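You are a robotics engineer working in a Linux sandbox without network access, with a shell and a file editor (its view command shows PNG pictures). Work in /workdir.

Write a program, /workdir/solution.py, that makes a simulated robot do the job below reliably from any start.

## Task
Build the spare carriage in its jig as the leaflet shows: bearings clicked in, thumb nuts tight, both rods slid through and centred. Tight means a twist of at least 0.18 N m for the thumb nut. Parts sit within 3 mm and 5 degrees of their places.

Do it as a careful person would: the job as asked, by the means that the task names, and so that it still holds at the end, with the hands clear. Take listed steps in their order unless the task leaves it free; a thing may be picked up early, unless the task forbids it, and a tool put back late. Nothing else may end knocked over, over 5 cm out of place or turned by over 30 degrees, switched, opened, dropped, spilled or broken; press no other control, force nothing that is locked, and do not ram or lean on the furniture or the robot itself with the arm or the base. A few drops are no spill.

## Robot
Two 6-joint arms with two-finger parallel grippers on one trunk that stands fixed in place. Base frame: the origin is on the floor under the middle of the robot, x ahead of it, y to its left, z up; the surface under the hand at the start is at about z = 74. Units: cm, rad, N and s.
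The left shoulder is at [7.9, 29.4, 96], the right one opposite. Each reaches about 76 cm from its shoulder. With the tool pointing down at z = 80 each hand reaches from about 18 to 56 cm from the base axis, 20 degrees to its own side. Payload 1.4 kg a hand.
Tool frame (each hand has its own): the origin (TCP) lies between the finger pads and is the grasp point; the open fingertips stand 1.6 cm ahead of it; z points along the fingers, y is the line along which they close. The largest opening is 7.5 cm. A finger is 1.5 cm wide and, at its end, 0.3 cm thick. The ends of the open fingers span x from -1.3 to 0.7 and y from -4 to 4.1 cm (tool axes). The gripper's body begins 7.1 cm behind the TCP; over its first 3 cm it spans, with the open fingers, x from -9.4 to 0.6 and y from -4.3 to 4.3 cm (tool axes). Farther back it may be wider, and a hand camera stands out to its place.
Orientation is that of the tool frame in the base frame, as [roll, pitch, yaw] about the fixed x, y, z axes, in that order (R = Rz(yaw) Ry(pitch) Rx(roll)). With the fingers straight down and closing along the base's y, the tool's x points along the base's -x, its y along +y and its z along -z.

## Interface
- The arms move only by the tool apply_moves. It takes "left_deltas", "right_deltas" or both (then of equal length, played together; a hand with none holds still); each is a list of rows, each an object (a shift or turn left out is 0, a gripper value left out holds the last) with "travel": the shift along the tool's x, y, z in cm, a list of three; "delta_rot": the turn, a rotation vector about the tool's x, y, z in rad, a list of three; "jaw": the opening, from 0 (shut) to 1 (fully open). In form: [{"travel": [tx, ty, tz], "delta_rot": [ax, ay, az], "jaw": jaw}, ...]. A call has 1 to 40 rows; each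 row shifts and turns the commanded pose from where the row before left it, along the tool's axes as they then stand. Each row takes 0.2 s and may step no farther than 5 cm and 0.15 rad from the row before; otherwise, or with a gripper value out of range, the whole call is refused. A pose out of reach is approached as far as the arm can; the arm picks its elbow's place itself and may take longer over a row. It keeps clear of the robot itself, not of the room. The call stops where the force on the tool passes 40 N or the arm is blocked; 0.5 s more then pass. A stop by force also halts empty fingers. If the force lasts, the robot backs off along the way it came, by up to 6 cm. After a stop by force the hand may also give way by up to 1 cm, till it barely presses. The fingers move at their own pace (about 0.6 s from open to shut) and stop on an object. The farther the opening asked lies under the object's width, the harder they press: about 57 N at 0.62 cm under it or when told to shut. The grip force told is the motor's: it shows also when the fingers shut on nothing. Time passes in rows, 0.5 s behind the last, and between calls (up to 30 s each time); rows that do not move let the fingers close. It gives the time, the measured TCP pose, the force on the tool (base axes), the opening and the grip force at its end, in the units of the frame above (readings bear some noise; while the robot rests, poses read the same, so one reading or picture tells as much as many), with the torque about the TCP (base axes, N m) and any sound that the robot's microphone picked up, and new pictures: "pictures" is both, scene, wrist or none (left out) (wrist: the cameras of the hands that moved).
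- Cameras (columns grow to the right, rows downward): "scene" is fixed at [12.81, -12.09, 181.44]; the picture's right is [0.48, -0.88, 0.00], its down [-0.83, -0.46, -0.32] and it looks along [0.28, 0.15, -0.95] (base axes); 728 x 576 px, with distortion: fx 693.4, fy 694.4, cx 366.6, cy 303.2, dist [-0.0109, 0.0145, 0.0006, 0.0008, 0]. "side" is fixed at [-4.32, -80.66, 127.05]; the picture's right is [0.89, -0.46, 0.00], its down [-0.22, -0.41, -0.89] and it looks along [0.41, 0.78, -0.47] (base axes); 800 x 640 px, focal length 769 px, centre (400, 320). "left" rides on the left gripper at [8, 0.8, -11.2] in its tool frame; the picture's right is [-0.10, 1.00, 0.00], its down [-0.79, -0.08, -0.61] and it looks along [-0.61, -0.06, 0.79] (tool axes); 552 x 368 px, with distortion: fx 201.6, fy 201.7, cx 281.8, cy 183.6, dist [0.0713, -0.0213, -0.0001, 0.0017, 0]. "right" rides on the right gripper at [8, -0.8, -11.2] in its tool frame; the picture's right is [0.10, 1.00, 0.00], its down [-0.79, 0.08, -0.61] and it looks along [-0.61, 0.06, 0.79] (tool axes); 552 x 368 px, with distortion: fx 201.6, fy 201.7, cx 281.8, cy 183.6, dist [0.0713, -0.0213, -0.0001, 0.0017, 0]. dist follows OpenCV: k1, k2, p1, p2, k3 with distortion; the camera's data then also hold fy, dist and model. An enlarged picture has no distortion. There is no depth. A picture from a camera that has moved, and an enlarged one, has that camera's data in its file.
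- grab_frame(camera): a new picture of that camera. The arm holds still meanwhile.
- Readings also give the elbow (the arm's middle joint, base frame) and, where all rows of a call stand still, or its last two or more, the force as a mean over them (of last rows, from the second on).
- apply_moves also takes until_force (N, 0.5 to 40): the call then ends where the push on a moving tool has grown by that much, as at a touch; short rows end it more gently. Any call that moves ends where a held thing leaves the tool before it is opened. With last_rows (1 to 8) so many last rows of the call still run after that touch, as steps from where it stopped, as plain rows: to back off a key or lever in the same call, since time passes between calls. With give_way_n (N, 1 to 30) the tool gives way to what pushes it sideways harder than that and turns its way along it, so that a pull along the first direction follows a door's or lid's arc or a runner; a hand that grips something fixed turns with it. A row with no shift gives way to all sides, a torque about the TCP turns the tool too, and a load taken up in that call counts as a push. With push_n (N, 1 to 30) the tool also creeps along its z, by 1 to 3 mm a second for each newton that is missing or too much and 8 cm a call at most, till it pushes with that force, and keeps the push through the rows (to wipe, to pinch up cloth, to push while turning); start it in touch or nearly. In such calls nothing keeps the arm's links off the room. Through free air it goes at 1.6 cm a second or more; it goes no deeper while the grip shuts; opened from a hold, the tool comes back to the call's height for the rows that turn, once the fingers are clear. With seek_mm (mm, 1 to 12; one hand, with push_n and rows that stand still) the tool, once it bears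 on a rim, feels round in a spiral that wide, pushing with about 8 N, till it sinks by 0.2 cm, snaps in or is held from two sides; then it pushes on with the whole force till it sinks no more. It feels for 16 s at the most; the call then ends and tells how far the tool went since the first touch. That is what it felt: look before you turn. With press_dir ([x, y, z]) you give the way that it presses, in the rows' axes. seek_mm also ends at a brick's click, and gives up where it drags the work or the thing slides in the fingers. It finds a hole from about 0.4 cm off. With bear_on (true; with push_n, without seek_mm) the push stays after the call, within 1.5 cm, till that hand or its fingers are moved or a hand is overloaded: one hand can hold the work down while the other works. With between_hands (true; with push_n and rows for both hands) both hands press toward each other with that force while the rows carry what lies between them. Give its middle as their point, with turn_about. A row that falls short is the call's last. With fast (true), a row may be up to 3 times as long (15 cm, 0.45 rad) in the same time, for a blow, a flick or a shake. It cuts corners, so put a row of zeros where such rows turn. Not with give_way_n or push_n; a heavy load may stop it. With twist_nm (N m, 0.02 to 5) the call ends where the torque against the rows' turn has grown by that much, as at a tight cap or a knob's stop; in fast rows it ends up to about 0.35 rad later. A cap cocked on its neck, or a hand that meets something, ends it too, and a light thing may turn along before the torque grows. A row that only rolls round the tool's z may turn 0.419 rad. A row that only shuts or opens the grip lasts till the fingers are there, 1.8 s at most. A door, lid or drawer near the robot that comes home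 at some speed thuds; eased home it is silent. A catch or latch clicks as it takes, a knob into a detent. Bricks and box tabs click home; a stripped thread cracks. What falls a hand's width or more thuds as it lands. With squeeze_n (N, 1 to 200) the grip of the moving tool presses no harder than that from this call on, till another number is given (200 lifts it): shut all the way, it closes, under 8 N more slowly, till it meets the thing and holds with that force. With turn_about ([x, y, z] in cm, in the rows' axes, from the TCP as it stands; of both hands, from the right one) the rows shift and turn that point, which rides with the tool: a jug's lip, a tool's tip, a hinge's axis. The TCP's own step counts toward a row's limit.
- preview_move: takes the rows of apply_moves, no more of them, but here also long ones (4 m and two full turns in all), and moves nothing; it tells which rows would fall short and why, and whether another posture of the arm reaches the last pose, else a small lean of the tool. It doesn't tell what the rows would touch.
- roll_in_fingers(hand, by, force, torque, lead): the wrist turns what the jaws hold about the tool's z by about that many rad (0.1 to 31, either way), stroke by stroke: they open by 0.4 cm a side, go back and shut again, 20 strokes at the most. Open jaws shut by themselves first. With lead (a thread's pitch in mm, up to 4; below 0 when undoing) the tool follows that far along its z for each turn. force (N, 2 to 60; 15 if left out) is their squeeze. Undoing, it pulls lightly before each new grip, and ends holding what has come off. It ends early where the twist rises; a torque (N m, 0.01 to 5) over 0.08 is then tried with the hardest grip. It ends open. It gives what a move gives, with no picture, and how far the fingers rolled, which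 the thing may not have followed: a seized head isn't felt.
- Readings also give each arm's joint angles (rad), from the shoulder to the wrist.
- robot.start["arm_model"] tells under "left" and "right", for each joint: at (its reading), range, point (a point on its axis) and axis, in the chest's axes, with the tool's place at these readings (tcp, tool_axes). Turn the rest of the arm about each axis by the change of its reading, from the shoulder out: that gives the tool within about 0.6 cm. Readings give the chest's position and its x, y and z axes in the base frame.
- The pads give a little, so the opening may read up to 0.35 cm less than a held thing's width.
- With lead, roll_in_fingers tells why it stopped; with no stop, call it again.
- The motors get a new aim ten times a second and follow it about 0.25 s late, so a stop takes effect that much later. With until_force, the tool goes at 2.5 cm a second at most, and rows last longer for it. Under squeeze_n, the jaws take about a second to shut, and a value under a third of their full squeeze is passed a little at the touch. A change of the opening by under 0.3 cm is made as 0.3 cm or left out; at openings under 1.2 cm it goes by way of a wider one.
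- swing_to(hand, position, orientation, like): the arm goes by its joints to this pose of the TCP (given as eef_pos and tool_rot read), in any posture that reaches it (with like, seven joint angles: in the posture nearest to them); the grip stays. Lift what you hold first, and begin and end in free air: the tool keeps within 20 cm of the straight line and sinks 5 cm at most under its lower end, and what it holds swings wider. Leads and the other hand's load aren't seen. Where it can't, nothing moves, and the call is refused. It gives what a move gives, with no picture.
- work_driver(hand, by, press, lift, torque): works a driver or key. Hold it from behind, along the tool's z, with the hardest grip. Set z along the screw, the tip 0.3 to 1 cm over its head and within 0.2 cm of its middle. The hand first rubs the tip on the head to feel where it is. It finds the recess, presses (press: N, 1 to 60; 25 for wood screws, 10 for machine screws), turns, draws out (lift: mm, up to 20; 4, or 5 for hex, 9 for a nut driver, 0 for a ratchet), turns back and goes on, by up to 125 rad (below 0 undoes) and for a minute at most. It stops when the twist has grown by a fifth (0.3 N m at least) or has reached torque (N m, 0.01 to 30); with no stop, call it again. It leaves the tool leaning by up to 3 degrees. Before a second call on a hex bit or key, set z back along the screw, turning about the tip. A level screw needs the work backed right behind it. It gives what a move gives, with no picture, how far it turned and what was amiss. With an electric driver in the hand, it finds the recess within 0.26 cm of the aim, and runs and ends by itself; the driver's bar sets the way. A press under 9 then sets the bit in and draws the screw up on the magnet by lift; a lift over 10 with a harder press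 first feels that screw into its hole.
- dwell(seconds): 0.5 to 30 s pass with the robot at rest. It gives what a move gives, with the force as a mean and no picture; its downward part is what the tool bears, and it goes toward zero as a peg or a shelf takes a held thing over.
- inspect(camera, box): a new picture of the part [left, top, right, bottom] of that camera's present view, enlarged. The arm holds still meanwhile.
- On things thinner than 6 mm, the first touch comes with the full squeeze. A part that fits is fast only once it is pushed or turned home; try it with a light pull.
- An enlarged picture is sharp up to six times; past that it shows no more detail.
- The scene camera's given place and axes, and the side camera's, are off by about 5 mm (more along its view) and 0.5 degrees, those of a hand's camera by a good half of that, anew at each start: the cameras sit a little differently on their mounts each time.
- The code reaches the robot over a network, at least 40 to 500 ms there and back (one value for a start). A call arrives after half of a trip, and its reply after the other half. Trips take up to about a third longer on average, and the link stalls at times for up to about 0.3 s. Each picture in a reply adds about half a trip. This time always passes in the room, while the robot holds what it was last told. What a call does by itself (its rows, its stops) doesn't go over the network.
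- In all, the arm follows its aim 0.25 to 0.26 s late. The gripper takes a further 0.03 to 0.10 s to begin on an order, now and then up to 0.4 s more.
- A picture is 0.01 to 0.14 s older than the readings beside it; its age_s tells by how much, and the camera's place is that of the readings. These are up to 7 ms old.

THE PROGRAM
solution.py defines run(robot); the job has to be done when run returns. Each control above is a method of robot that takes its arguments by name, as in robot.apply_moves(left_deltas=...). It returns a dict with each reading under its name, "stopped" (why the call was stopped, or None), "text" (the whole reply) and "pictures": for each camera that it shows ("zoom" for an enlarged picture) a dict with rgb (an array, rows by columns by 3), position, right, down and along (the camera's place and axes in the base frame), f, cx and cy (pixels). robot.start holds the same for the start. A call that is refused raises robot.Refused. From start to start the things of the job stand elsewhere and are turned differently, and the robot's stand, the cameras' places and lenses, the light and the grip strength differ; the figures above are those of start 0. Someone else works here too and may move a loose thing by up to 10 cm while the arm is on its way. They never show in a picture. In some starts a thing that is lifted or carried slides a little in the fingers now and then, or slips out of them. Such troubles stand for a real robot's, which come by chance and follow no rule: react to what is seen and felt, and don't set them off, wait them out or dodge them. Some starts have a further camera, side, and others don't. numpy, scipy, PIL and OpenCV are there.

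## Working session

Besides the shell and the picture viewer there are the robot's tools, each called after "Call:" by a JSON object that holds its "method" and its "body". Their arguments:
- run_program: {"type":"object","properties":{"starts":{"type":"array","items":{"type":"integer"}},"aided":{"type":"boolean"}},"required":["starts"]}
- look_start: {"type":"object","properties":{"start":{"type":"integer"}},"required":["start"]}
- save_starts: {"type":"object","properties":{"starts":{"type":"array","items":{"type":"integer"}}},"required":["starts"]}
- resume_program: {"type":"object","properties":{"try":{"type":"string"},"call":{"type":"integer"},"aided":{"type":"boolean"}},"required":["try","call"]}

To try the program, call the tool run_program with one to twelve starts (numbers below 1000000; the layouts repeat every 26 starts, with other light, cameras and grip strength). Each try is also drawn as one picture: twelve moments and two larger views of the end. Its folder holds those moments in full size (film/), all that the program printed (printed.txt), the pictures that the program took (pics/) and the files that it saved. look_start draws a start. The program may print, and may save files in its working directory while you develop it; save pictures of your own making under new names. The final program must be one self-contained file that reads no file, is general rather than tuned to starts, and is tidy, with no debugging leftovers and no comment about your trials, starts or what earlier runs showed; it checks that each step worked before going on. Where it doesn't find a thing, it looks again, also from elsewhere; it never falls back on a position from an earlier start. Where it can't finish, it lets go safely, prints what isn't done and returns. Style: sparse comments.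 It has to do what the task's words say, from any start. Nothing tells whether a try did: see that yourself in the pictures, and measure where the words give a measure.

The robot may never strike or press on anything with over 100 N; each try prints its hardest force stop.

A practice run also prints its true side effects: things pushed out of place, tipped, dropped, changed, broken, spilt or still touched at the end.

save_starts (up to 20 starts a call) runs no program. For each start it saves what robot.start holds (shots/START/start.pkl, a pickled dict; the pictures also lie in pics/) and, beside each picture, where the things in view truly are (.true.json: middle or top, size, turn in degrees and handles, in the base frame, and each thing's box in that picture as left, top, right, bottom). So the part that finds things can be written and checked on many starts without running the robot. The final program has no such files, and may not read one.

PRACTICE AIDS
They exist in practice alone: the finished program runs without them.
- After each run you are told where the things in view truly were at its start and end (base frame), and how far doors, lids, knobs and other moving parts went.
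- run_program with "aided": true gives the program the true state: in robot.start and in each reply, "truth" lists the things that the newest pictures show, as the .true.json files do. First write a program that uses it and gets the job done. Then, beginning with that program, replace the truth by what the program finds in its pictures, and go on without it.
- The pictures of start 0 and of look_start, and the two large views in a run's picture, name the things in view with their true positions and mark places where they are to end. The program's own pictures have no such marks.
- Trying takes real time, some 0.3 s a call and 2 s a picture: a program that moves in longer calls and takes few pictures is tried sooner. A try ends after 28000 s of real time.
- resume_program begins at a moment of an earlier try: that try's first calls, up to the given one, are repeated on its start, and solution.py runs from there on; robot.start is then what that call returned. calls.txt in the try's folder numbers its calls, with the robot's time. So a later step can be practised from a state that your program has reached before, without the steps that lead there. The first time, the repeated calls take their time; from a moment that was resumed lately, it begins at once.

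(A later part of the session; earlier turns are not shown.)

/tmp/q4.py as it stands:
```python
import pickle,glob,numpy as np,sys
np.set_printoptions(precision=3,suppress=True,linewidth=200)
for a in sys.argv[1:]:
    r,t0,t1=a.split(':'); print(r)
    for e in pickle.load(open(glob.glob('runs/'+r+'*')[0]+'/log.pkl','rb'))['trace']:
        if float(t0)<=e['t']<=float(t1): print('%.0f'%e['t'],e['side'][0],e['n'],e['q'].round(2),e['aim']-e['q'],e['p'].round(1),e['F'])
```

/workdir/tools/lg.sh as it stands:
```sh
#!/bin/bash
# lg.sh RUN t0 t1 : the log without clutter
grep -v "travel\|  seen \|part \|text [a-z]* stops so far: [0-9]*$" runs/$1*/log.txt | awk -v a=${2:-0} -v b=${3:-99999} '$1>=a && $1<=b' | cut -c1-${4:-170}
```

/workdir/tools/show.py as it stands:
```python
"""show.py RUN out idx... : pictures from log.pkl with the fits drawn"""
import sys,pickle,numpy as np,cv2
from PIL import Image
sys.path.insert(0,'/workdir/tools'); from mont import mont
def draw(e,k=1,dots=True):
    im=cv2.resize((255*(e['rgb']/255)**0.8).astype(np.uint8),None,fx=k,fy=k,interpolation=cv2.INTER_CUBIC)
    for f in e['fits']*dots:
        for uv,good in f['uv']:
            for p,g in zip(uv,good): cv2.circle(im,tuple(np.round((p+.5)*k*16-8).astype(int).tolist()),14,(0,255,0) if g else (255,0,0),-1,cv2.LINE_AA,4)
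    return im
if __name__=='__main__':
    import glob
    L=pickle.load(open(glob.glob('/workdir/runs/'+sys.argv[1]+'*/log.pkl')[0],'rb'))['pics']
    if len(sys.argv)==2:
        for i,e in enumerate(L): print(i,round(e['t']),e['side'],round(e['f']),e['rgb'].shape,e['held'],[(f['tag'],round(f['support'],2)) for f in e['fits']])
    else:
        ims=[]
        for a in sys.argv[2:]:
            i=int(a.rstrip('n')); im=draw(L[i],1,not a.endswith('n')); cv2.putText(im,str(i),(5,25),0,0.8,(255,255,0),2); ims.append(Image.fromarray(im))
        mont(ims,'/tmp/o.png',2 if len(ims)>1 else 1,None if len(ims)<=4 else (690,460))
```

```bash
cd /workdir; python /tmp/q4.py 021_start3136:794:808 021_start3136:814:821; tools/lg.sh 021_start3136 655 800 150 | grep -v "lined\|rear\|regis" | awk 'NR<8 || NR>34'; python tools/show.py 021_start3136 2>&1 | awk '$2>=786 && $2<=822' | cut -c1-100
```

```text
021_start3136
795 l 3 [-0.36  0.21  2.65 -0.37  1.66  0.14] [-0.004  0.013  0.018 -0.03  -0.019  0.009] [37.2 44.3 77.8] [-0.6, -0.9, 4.3]
796 l 2 [-0.37  0.24  2.66 -0.42  1.68  0.14] [ 0.001  0.011  0.021 -0.026  0.024 -0.01 ] [37.2 44.7 77.3] [-0.9, -0.1, 3.7]
797 l 2 [-0.36  0.24  2.66 -0.42  1.68  0.14] [ 0.011  0.014  0.001 -0.008 -0.001  0.003] [37.2 44.6 77.2] [-3.2, 0.2, 3.9]
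799 l 5 [-0.36  0.3   2.67 -0.48  1.68  0.14] [ 0.011  0.033  0.019 -0.05   0.001  0.006] [37.1 44.6 76. ] [-2.9, -0.6, 9.1]
800 l 2 [-0.36  0.3   2.67 -0.49  1.68  0.14] [ 0.012  0.031  0.001 -0.047  0.001  0.005] [37.1 44.6 76. ] [-6.2, -0.9, 12.4]
801 l 2 [-0.36  0.3   2.67 -0.49  1.68  0.14] [ 0.012  0.039  0.    -0.054  0.     0.005] [37.1 44.6 76. ] [-8.7, -2.1, 16.1]
802 l 2 [-0.36  0.31  2.67 -0.5   1.7   0.13] [ 0.013  0.036  0.001 -0.041 -0.019  0.011] [37.2 44.9 76.1] [0.5, -0.9, 3.9]
806 l 1 [-0.36  0.31  2.67 -0.5   1.69  0.13] [ 0.     0.001 -0.001  0.001  0.001 -0.001] [37.3 45.  76.1] [-0.6, -0.6, 0.3]
021_start3136
814 l 2 [-0.38  0.29  2.62 -0.42  1.67  0.13] [ 0.011  0.023  0.007 -0.022  0.022  0.018] [37.9 45.5 77.1] [-0.8, 2.0, 4.3]
815 l 2 [-0.38  0.3   2.62 -0.45  1.67  0.13] [ 0.01   0.02  -0.002 -0.02   0.003  0.004] [38.4 45.5 77.1] [-2.0, -0.1, 3.4]
817 l 5 [-0.38  0.34  2.62 -0.47  1.66  0.12] [-0.006  0.054 -0.022 -0.05  -0.023 -0.013] [38.2 45.5 76.3] [-11.7, -7.5, 19.5]
818 l 2 [-0.38  0.34  2.62 -0.47  1.67  0.13] [-0.005  0.054 -0.003 -0.058 -0.003  0.003] [38.2 45.5 76.2] [-8.1, -4.8, 20.1]
819 l 2 [-0.38  0.34  2.62 -0.48  1.67  0.13] [-0.005  0.067 -0.003 -0.072  0.002  0.004] [38.2 45.5 76.2] [-10.2, -5.6, 25.2]
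820 l 2 [-0.39  0.34  2.62 -0.5   1.69  0.12] [-0.004  0.061  0.001 -0.048 -0.015  0.007] [38.6 45.9 76.4] [1.4, 0.5, 1.7]
   659 c474 held rod 0.71 89 1 [-0.09 -0.02 -0.15  0.14 -0.94 -0.08] w 0.68
   662 c480 held rod 0.78 92 1 [-0.04  0.01  0.01  0.15 -0.34 -0.19] w 0.68
   662 c480 line up [-0.2  -0.03  0.04] [-0.24  0.01 -0.05]
   669 c485 entering (0, 0) [-0.3  -0.85 -0.08]
   674 c492 held rod 0.71 99 1 [-0.05 -0.05  0.01 -0.12 -0.49  0.49] w 0.68
   674 c492 line up [ 0.16  0.11 -0.16] [ 1.27 -0.04 -0.25]
   681 c497 entering (0, 0) [-0.25 -1.12  0.25]
   792 c598 plan rod [39.38 45.75 74.4 ] [0.86 0.51 0.  ] left margin 1.00 merit 2.27 z [ 0.49  0.29 -0.82] y [-0.51  0.86  0.  ]
   795 c601 refit rod [0.74 0.74 0.45 0.38 0.37 0.37] 134 own 0.72 134 [-0.02  0.09 -0.05  0.24 -0.37  0.03]
192 792 left 514 (372, 552, 3) None []
193 792 left 468 (372, 552, 3) None [('refit', 0.77)]
194 795 left 399 (372, 552, 3) None [('refit', 0.74)]
195 810 left 516 (372, 552, 3) None []
196 810 left 467 (372, 552, 3) None [('refit', 0.82)]
197 813 left 402 (372, 552, 3) None [('refit', 0.81)]
```

```bash
cd /workdir; tools/lg.sh 021_start3136 318 440 150 | grep -v "lined\|rear\|regis"; for r in 3120 3121 3122 3126 3144 3129; do echo == $r; grep -h " gate \| fed \|pop" runs/021_start$r/log.txt | cut -c1-120; done
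```

```text
   319 c240 entering (0, -0.13) [-0.01 -1.04  0.52]
   324 c247 held rod 0.78 216 1 [-0.05  0.    0.02 -0.17 -0.37  0.01] w 0.70
   324 c247 line up [-0.06  0.03 -0.09] [ 0.98 -0.03 -0.03]
   331 c252 entering (0.45, 0) [ 0.1  -0.16 -0.22]
   336 c254 gate 0 -6.70 [-0.   -0.   -0.01] [0.012, 0.024, -0.021, -0.017, 0.011, 0.02]
   340 c257 CHECKPOINT let go call 257
   340 c257 shift left [-0.02 -0.57 -0.82] [-0.22 -6.68  0.  ]
   343 c259 sight left doubt 0.07 sup 0.74 715 [-0.1   0.08  0.24 -0.22 -0.49  0.16]
   348 c264 sight left doubt 0.07 sup 0.59 501 [-0.13 -0.1   0.15  0.06 -0.48  0.3 ]
   348 c264 at grip [0.04 0.02 0.13]
   351 c265 shut 0.70
   356 c266    text left heard: pop
   356 c266 fed -5.12 [ 0.13 -0.01  0.23] [0.065, 0.048, -0.021, -0.109, -0.11, 0.056]
   361 c267 fed -4.98 [ 0.16 -0.01  0.26] [0.079, 0.047, -0.019, -0.129, -0.159, 0.068]
   365 c268 fed -5.01 [ 0.18 -0.01  0.26] [0.075, 0.05, -0.026, -0.122, -0.171, 0.066]
   370 c269 fed -5.00 [ 0.19 -0.    0.26] [0.072, 0.048, -0.02, -0.125, -0.18, 0.062]
   375 c270 fed -5.01 [0.17 0.   0.26] [0.07, 0.046, -0.016, -0.125, -0.189, 0.063]
   380 c271 fed -5.03 [0.16 0.01 0.26] [0.068, 0.045, -0.016, -0.124, -0.195, 0.062]
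   390 c276 sight left doubt 0.11 sup 0.84 781 [-0.38  0.58  0.33  0.22  0.32  0.22]
   390 c277   end -1 2.00 0.00 1.08
   390 c278   end 1 2.00 -0.04 7.36
   390 c279   end -1 8.00 1.72 5.19
   390 c280   end 1 8.00 4.16 2.64
   390 c280 wide test [np.float64(1.7200000000000095), np.float64(4.160000000000011)]
   390 c281   end -1 8.00 -0.64 0.12
   390 c282   end 1 8.00 0.16 0.74
   393 c284 sight left doubt 0.06 sup 0.86 470 [ 0.56 -1.1  -0.56  1.7   0.77  0.7 ]
   393 c285   end -1 2.00 0.00 1.08
   393 c286   end 1 2.00 -1.88 10.58
   396 c288 sight left doubt 0.05 sup 0.84 480 [-0.09  0.28 -0.03 -0.29  0.42  0.02]
   396 c289   end -1 2.00 0.00 1.08
   396 c290   end 1 2.00 0.68 13.97
   396 c290 offset 6.40
   396 c290 shift left [-0.02 -0.57 -0.82] [-0.21 -6.39  0.  ]
   402 c292 sight left doubt 0.05 sup 0.82 713 [ 0.01 -0.07  0.07  0.01  0.1   0.11]
   408 c298 sight left doubt 0.06 sup 0.65 510 [-0.1  -0.2   0.08  0.08  0.07  0.05]
   411 c300 at grip [-0.04  0.09 -0.01]
   412 c301 shut 0.70
   417 c302 fed -5.27 [0.17 0.04 0.15] [0.065, 0.053, -0.023, -0.111, -0.108, 0.062]
   422 c303 fed -5.15 [0.2  0.05 0.17] [0.078, 0.056, -0.026, -0.125, -0.165, 0.071]
   427 c304 fed -5.16 [0.21 0.06 0.16] [0.074, 0.052, -0.02, -0.13, -0.176, 0.069]
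   432 c305 fed -5.15 [0.22 0.06 0.17] [0.071, 0.056, -0.027, -0.122, -0.186, 0.065]
   437 c306 fed -5.16 [0.22 0.07 0.16] [0.069, 0.053, -0.022, -0.125, -0.192, 0.067]
== 3120
   333 c263 gate 0 -6.36 [-0.09  0.   -0.07] [0.011, -0.046, 0.02, -0.027, -0.001, 0.017]
   352 c274 fed -0.34 [ 0.09  0.   -0.12] [0.014, -0.035, 0.008, -0.021, 0.015, 0.018]
   353 c275 fed 0.20 [ 0.02  0.   -0.11] [0.009, 0.03, -0.019, -0.022, -0.032, 0.012]
   354 c276 fed 0.14 [ 0.05 -0.   -0.03] [-0.009, 0.027, 0.014, -0.018, -0.018, -0.014]
   355 c277 fed 0.14 [ 0.07 -0.   -0.08] [-0.011, 0.026, -0.017, 0.021, 0.032, -0.014]
   356 c278 fed 0.05 [ 0.02 -0.   -0.1 ] [-0.012, 0.025, -0.015, 0.021, 0.027, -0.014]
   384 c297 fed -0.18 [ 0. -0. -0.] [0.012, -0.007, -0.001, -0.024, -0.002, 0.016]
   385 c298 fed 0.16 [-0.02 -0.   -0.  ] [0.008, 0.027, -0.019, -0.018, -0.002, 0.012]
   386 c299 fed 0.13 [-0.02 -0.    0.01] [-0.011, -0.044, 0.017, -0.003, -0.003, 0.002]
   387 c300 fed 0.03 [-0.04 -0.    0.01] [-0.011, -0.009, -0.001, 0.018, -0.001, -0.018]
   558 c422 gate 0 -6.93 [ 0.01  0.   -0.09] [0.026, 0.024, -0.023, -0.034, 0.023, 0.027]
   564 c425 gate 0.02 -6.31 [ 0.03 -0.    0.06] [-0.011, 0.025, -0.029, 0.022, -0.03, -0.018]
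   583 c437 fed -0.19 [-0.02  0.   -0.12] [0.01, -0.028, 0.005, -0.016, 0.015, 0.015]
   584 c438 fed 0.01 [-0.01  0.   -0.11] [0.01, 0.029, 0.012, -0.023, -0.028, 0.01]
== 3121
   310 c201 gate 0 -6.97 [ 0.14 -0.    0.03] [0.023, -0.046, 0.008, -0.044, 0.004, 0.016]
   317 c204 gate 0.02 -6.47 [-0.06 -0.    0.27] [-0.007, 0.027, -0.018, 0.023, -0.016, -0.02]
   340 c217 fed -0.14 [ 0.13 -0.   -0.07] [0.012, -0.041, 0.014, -0.036, 0.013, 0.016]
   341 c218 fed -0.00 [ 0.04 -0.   -0.15] [0.012, 0.037, -0.03, -0.021, -0.001, 0.018]
   588 c368    text right heard: pop
   590 c369 gate 0 -7.11 [-0.04  0.01 -0.37] [0.019, -0.042, 0.019, -0.039, -0.01, 0.015]
   598 c372 gate 0.02 -6.76 [ 0.12 -0.   -0.25] [-0.006, 0.036, -0.013, -0.002, -0.037, -0.02]
   616 c382 fed -0.82 [-0.04  0.01  0.05] [0.01, -0.047, 0.016, -0.028, -0.029, 0.016]
   618 c383 fed 0.13 [-0.01  0.    0.43] [0.011, 0.025, 0.006, -0.008, -0.033, 0.012]
   620 c384 fed 0.01 [-0.06  0.01  0.21] [-0.013, -0.05, -0.02, 0.023, -0.036, -0.021]
== 3122
   289 c167 gate 0 -6.94 [ 0.07 -0.   -0.15] [0.024, -0.03, -0.005, -0.014, 0.006, 0.019]
   296 c170 gate 0.02 -6.95 [ 0.03 -0.   -0.  ] [0.002, 0.023, -0.019, -0.001, -0.026, -0.01]
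   304 c173 gate 0.04 -6.46 [ 0.01 -0.    0.08] [-0.005, 0.023, -0.027, 0.012, -0.019, -0.016]
   330 c188 fed -0.10 [-0.1   0.   -0.02] [0.011, -0.033, 0.003, -0.016, -0.025, 0.014]
   332 c189 fed -0.01 [-0.12  0.   -0.03] [0.011, -0.037, 0.008, -0.02, -0.025, 0.014]
   654 c386 gate 0 -7.18 [ 0.17 -0.   -0.01] [0.034, -0.031, 0.006, -0.025, -0.026, 0.027]
   662 c389 gate 0.02 -6.40 [ 0.19 -0.    0.27] [-0.004, 0.024, -0.028, 0.019, -0.017, -0.019]
   685 c402 fed -0.13 [ 0.04 -0.   -0.02] [0.015, -0.026, 0.002, -0.009, -0.015, 0.017]
   687 c403 fed 0.10 [ 0.04 -0.   -0.02] [0.012, -0.003, -0.011, -0.01, -0.002, 0.015]
   688 c404 fed 0.09 [ 0.04 -0.   -0.02] [-0.007, 0.027, -0.03, 0.007, -0.002, -0.0]
   689 c405 fed 0.08 [ 0.01 -0.   -0.07] [-0.008, 0.024, -0.028, 0.021, -0.002, -0.001]
   690 c406 fed 0.06 [ 0.03 -0.   -0.08] [-0.009, 0.023, -0.026, 0.019, -0.001, -0.02]
   721 c423 fed -0.02 [ 0.07 -0.    0.04] [0.012, -0.031, 0.009, -0.012, 0.0, 0.02]
== 3126
   443 c335 gate 0 -7.01 [-0.07  0.01 -0.26] [0.017, 0.031, -0.022, -0.002, -0.001, 0.024]
   450 c338 gate 0.02 -6.89 [0.   0.   0.09] [-0.005, 0.021, -0.018, -0.001, -0.042, -0.001]
   457 c341 gate 0.04 -6.46 [ 0.08 -0.    0.11] [-0.008, 0.024, -0.027, 0.017, -0.027, -0.014]
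   477 c353 fed -0.01 [-0.01  0.   -0.39] [0.005, 0.033, -0.024, -0.033, 0.014, 0.009]
   522 c387 fed -0.27 [ 0.06 -0.   -0.02] [0.014, 0.035, -0.033, -0.016, 0.024, 0.019]
   524 c388 fed 0.04 [ 0.02 -0.   -0.09] [0.01, 0.031, -0.021, 0.011, 0.018, 0.02]
   566 c418 fed -0.13 [-0.15  0.   -0.15] [0.009, 0.029, -0.013, -0.032, 0.017, 0.02]
   568 c419 fed -0.14 [-0.11  0.   -0.07] [0.011, -0.026, 0.019, -0.034, 0.019, 0.022]
   569 c420 fed -0.12 [-0.1   0.   -0.09] [0.012, -0.024, 0.016, -0.033, 0.02, 0.022]
   570 c421 fed -0.09 [-0.09  0.   -0.06] [0.013, 0.002, 0.012, -0.03, 0.02, 0.022]
   571 c422 fed -0.06 [-0.06 -0.   -0.02] [0.014, 0.033, -0.006, -0.028, 0.02, 0.021]
   602 c448 fed 0.10 [ 0.05 -0.    0.02] [-0.008, -0.037, 0.012, 0.019, -0.014, -0.018]
   604 c449 fed -0.05 [ 0.08 -0.    0.05] [-0.007, 0.032, -0.026, 0.024, -0.002, -0.015]
   845 c634 gate 0 -6.83 [ 0.08 -0.   -0.05] [0.019, 0.032, -0.039, -0.022, 0.012, 0.024]
   847 c635 fed -6.82 [ 0.08 -0.   -0.07] [0.019, 0.031, -0.037, -0.007, -0.005, 0.022]
   848 c636 fed -6.75 [ 0.08 -0.   -0.07] [0.024, 0.03, -0.031, -0.042, 0.007, 0.027]
   870 c650 fed -1.81 [ 0.14  0.   -0.13] [0.024, 0.042, -0.024, -0.071, -0.03, 0.03]
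   873 c651 fed -0.51 [ 0.13  0.   -0.14] [0.02, 0.039, -0.021, -0.069, -0.063, 0.029]
   875 c652 fed -0.49 [ 0.13  0.   -0.12] [0.019, 0.042, -0.027, -0.062, -0.066, 0.028]
   877 c653 fed -0.41 [ 0.16  0.   -0.13] [0.018, 0.043, -0.028, -0.06, -0.066, 0.024]
   879 c654 fed -0.41 [ 0.15  0.   -0.14] [0.017, 0.044, -0.031, -0.055, -0.066, 0.024]
   881 c655 fed -0.40 [ 0.14  0.   -0.13] [0.017, 0.043, -0.029, -0.058, -0.066, 0.023]
   907 c671 fed -0.14 [ 0.09 -0.   -0.09] [0.009, 0.032, -0.024, -0.026, 0.016, 0.014]
   908 c672 fed 0.03 [ 0.11 -0.   -0.07] [0.007, 0.034, -0.028, -0.001, 0.002, 0.011]
== 3144
   230 c154 gate 0 -6.89 [ 0.08 -0.   -0.16] [0.022, -0.039, 0.009, -0.032, -0.005, 0.021]
   237 c157 gate 0.02 -6.67 [-0.04  0.    0.19] [-0.003, 0.028, -0.024, 0.023, -0.02, -0.014]
   255 c168 fed -0.17 [ 0.03  0.   -0.16] [0.01, -0.033, 0.0, -0.018, 0.012, 0.009]
   256 c169 fed 0.16 [-0.18  0.   -0.13] [0.006, 0.025, -0.017, -0.018, -0.02, -0.001]
   257 c170 fed 0.11 [-0.16  0.   -0.09] [-0.008, -0.043, 0.018, -0.025, -0.02, 0.0]
   258 c171 fed -0.04 [-0.16  0.   -0.08] [-0.005, -0.04, 0.01, -0.017, -0.017, -0.012]
   445 c302 gate 0 -6.93 [ 0.1 -0.  -0.1] [0.022, -0.035, 0.015, -0.04, 0.006, 0.03]
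   452 c305 gate 0.02 -6.50 [ 0.07 -0.    0.11] [-0.004, 0.019, -0.022, 0.021, -0.023, -0.011]
   470 c316 fed -0.19 [ 0.14 -0.   -0.08] [0.008, -0.035, 0.013, -0.029, 0.009, 0.015]
   471 c317 fed -0.15 [ 0.06  0.   -0.02] [0.011, 0.024, -0.02, -0.025, -0.026, 0.02]
   472 c318 fed -0.14 [ 0.07  0.   -0.02] [0.014, 0.024, -0.019, -0.028, -0.025, 0.02]
   473 c319 fed -0.12 [ 0.05  0.   -0.02] [0.016, 0.024, -0.02, -0.029, -0.025, 0.021]
   474 c320 fed -0.08 [ 0.05  0.   -0.03] [0.017, 0.025, -0.02, -0.03, -0.025, 0.021]
   476 c321 fed 0.01 [ 0.04  0.   -0.05] [0.016, 0.025, -0.02, -0.029, -0.025, 0.02]
== 3129
   347 c257 gate 0 -7.04 [ 0.02  0.   -0.08] [0.021, 0.032, -0.026, -0.005, 0.022, 0.023]
   354 c260 gate 0.02 -6.52 [-0.09 -0.   -0.03] [-0.004, 0.027, -0.024, 0.012, -0.019, -0.012]
   374 c273 fed -0.21 [-0.14 -0.   -0.1 ] [0.012, 0.03, -0.023, -0.024, 0.012, 0.016]
   375 c274 fed -0.19 [-0.12 -0.   -0.1 ] [0.015, -0.007, 0.021, -0.03, -0.001, 0.017]
   376 c275 fed -0.13 [-0.13 -0.   -0.11] [0.016, 0.032, -0.005, -0.026, -0.003, 0.018]
   378 c276 fed 0.02 [-0.11 -0.   -0.15] [0.016, 0.032, -0.025, -0.026, -0.002, 0.015]
   407 c299 fed -0.02 [-0.07 -0.   -0.  ] [-0.004, -0.044, 0.024, -0.002, -0.016, -0.011]
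```

```bash
cd /workdir; tools/lg.sh 021_start3121 548 600 170 | grep -v "rear"; python /tmp/q4.py 021_start3121:578:599;  python tools/show.py 021_start3121 2>&1 | awk '$2>=570 && $2<=625' | cut -c1-80
```

```text
   554 c340 sight right doubt 0.06 sup 0.73 695 [-0.08 -0.12  0.09  0.14  0.34 -0.06]
   554 c341 held rod 0.83 123 1 [ 0.03  0.02  0.09  0.13  0.35 -0.11] w 0.67
   559 c346 held rod 0.84 243 1 [ 0.03  0.02 -0.    0.13  0.25 -0.23] w 0.67
   559 c346 register 0.84 751 [ 0.01 -0.09  0.05] [-0.02 -0.33 -0.07]
   562 c350 held rod 0.90 246 1 [-0.07 -0.01 -0.01  0.23 -0.64 -0.04] w 0.67
   562 c350 register 0.74 875 [-0.02  0.02  0.04] [-0.03  0.2  -0.12]
   562 c350 line up [-0.08 -0.09 -0.25] [-0.61  0.02  0.18]
   568 c354 lined [0.02 0.   0.05]
   570 c355 entering (0, 0) [-0.06  1.29  0.31]
   575 c362 held rod 0.81 246 1 [ 0.02 -0.   -0.06  0.13  0.22 -0.06] w 0.67
   575 c362 register 0.78 742 [-0.09 -0.12 -0.02] [-0.   0.  -0.2]
   575 c362 line up [-0.23 -0.08 -0.15] [-0.83  0.03 -0.43]
   582 c366 lined [-0.16  0.07  0.11]
   584 c367 entering (0, 0) [-0.05  0.17 -0.19]
   588 c368    text right heard: pop
   590 c369 gate 0 -7.11 [-0.04  0.01 -0.37] [0.019, -0.042, 0.019, -0.039, -0.01, 0.015]
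   592 c371 sight right doubt 0.05 sup 0.73 600 [-0.02 -0.01  0.1  -0.02 -0.32 -0.11]
   598 c372 gate 0.02 -6.76 [ 0.12 -0.   -0.25] [-0.006, 0.036, -0.013, -0.002, -0.037, -0.02]
021_start3121
579 r 2 [-0.17  1.03  1.1   1.07  0.98 -1.76] [-0.    -0.006 -0.014  0.017  0.009  0.   ] [ 52.4 -33.3  78.2] [-2.7, 0.5, -0.6]
580 r 2 [-0.17  1.04  1.1   1.08  0.98 -1.76] [ 0.009  0.023 -0.004  0.014 -0.006 -0.   ] [ 52.  -33.2  77.7] [-8.9, 0.9, 1.3]
582 r 3 [-0.17  1.04  1.09  1.08  0.98 -1.76] [ 0.008 -0.053 -0.012  0.003 -0.005 -0.   ] [ 52.4 -33.2  78. ] [0.3, -0.2, -3.6]
584 r 10 [-0.13  0.98  1.18  1.01  0.98 -1.69] [ 0.01  -0.044  0.01  -0.021  0.01   0.017] [ 52.1 -31.6  78.3] [10.9, -3.0, -2.7]
588 r 15 [-0.02  0.94  1.25  0.9   0.97 -1.56] [ 0.005 -0.043  0.013 -0.027 -0.027  0.011] [ 52.3 -26.2  78.5] [8.4, -2.6, -3.1]
590 r 7 [ 0.01  0.94  1.26  0.88  0.99 -1.51] [ 0.019 -0.042  0.019 -0.039 -0.01   0.015] [ 52.3 -25.   78.5] [10.7, -3.8, -0.8]
592 r 5 [-0.03  0.97  1.23  0.91  0.95 -1.57] [-0.01   0.026 -0.015  0.022 -0.01  -0.018] [ 52.5 -25.9  78.2] [-11.1, 2.6, 1.5]
598 r 23 [ 0.01  0.94  1.27  0.87  0.98 -1.5 ] [-0.006  0.036 -0.013 -0.002 -0.037 -0.02 ] [ 52.2 -24.7  78.4] [-7.8, 1.5, 2.2]
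108 575 right 1214 (372, 552, 3) rod [('held', 0.81), ('reg', 0.78)]
109 575 right 1060 (372, 552, 3) rod [('reg', 0.78)]
110 575 right 368 (372, 552, 3) rod [('held', 0.81)]
111 592 right 508 (372, 552, 3) rod [('sight', 0.73)]
112 605 right 700 (372, 552, 3) None [('sight', 0.71)]
113 609 right 662 (372, 552, 3) None [('sight', 0.65)]
```

```bash
cd /workdir; tools/lg.sh 021_start3129 470 600 190 | tail -32;  python /tmp/q4.py 021_start3129:520:570 | tail -22
```

```text
   471 c342 sight left doubt 0.05 sup 0.82 1032 [-0.05 -0.   -0.    0.11 -0.34  0.15]
   471 c343 held bearing 0.77 140 1 [ 0.01  0.01 -0.   -0.36 -0.05 -0.39] w 2.35
   473 c346 held bearing 0.86 139 1 [-0.09  0.01  0.14 -0.3  -5.27  0.05] w 2.35
   473 c346 register 0.89 1330 [ 0.07  0.12 -0.  ] [ 0.18 -0.25 -0.14]
   473 c346 line up [-0.18  0.23 -1.69]
   481 c352 on clip [-0.05  0.06 -0.23]
   484 c354 CHECKPOINT let go call 354
   484 c355 seen at bearing [0.69 0.63] 107 [ 0.02  0.05 -0.03 -0.08  0.26 -0.43]
   484 c355 click left 25.00 57.47
   486 c357 sight left doubt 0.04 sup 0.80 941 [ 0.06  0.02 -0.02  0.13 -0.23  0.44]
   494 c363 press 6  [ 0.27 -0.11  0.13] [-1.9, 1.8, 9.1]
   495 c364 press 14  [ 0.36 -0.15  0.28] [-3.7, 2.7, 17.4]
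   496 c365 press 16  [ 0.35 -0.19  0.32] [-4.2, 1.3, 19.2]
   498 c366    text left heard: snap
   498 c366 press 18 snap [ 0.33 -0.23  0.37] [-5.0, 1.3, 21.7]
   501 c368 CHECKPOINT bearing call 368
   516 c374 measure bearing 0.82 143 [-0.18 -0.44 -0.35] [-0.78  0.62  0.04]
   516 c374 rake bearing [74.13 39.38 74.75] left [ 0.79  0.38 -0.48] [ 0.44 -0.9  -0.  ] [1.97 0.96 0.63] [-2.7  -1.31 -0.  ] spare 2.22
   524 c379   at [-0.08  0.   -0.15]
   528 c381   end [-0.24  0.33 -0.21]
   531 c384 plan bearing [71.43 38.08 74.75] [-0.78  0.62 -0.  ] left margin None merit 1.95 z [ 0.78 -0.12 -0.62] y [0.15 0.99 0.  ]
   566 c393 measure bearing 0.58 240 [ 0.05 -0.23 -0.12] [-0.73  0.69  0.01]
   566 c393 rake bearing [72.92 37.82 74.75] left [ 0.76  0.35 -0.54] [ 0.42 -0.91 -0.  ] [1.94 0.89 0.55] [-2.73 -1.25 -0.  ] spare 2.35
   566 c394 Traceback (most recent call last):
021_start3129
521 l 2 [-0.14  1.41  0.86 -0.14  1.77  1.78] [ 0.001  0.031 -0.02  -0.004  0.015 -0.002] [75.  39.8 77.5] [-14.0, -1.9, 5.0]
522 l 2 [-0.14  1.42  0.86 -0.15  1.77  1.78] [ 0.001  0.029 -0.005 -0.001  0.002 -0.   ] [74.9 39.8 77.1] [-8.6, -1.0, 3.9]
523 l 2 [-0.14  1.42  0.85 -0.14  1.77  1.78] [-0.001 -0.008 -0.012 -0.006  0.001 -0.001] [75.1 39.8 77.5] [-7.9, -1.2, 0.6]
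524 l 6 [-0.14  1.45  0.84 -0.17  1.76  1.78] [ 0.002  0.03  -0.016 -0.022 -0.014 -0.   ] [75.  39.8 76.2] [-13.5, -1.4, 5.3]
528 l 15 [-0.12  1.31  1.14 -0.35  1.78  1.79] [ 0.006 -0.03   0.029  0.035  0.021  0.001] [72.5 38.1 76.3] [11.5, 2.3, -4.1]
529 l 3 [-0.12  1.31  1.14 -0.34  1.77  1.79] [ 0.001 -0.003  0.007 -0.003  0.001  0.   ] [72.5 38.2 76.5] [1.7, 0.0, -0.5]
531 l 6 [-0.12  1.18  1.18 -0.26  1.77  1.79] [-0.    -0.047  0.023  0.017 -0.001 -0.002] [72.6 38.2 81.5] [11.2, 1.7, -5.9]
539 l 35 [-0.19  1.29  0.69  0.34  1.24 -0.16] [-0.01   0.034 -0.038  0.009 -0.015 -0.009] [70.1 38.1 80.6] [-14.9, -4.2, 1.6]
550 l 34 [-0.13  1.22  1.04 -0.07  1.76  1.8 ] [ 0.008  0.027 -0.023 -0.02   0.012  0.012] [73.1 38.3 81.1] [-11.5, -1.0, 3.2]
561 l 40 [-0.14  1.12  1.13 -0.06  1.25 -1.51] [-0.011 -0.046  0.019  0.013 -0.019 -0.026] [72.  38.9 83.7] [9.3, 0.3, -3.5]
564 l 10 [-0.14  1.21  1.05 -0.05  1.22 -1.7 ] [-0.009  0.03  -0.022  0.003 -0.013 -0.009] [72.9 38.5 81.5] [-11.0, -2.8, 3.3]
566 l 6 [-0.13  1.32  0.95 -0.06  1.23 -1.7 ] [ 0.011  0.034 -0.027 -0.022  0.019  0.015] [73.8 38.4 78.5] [-12.9, -1.3, 4.1]
```

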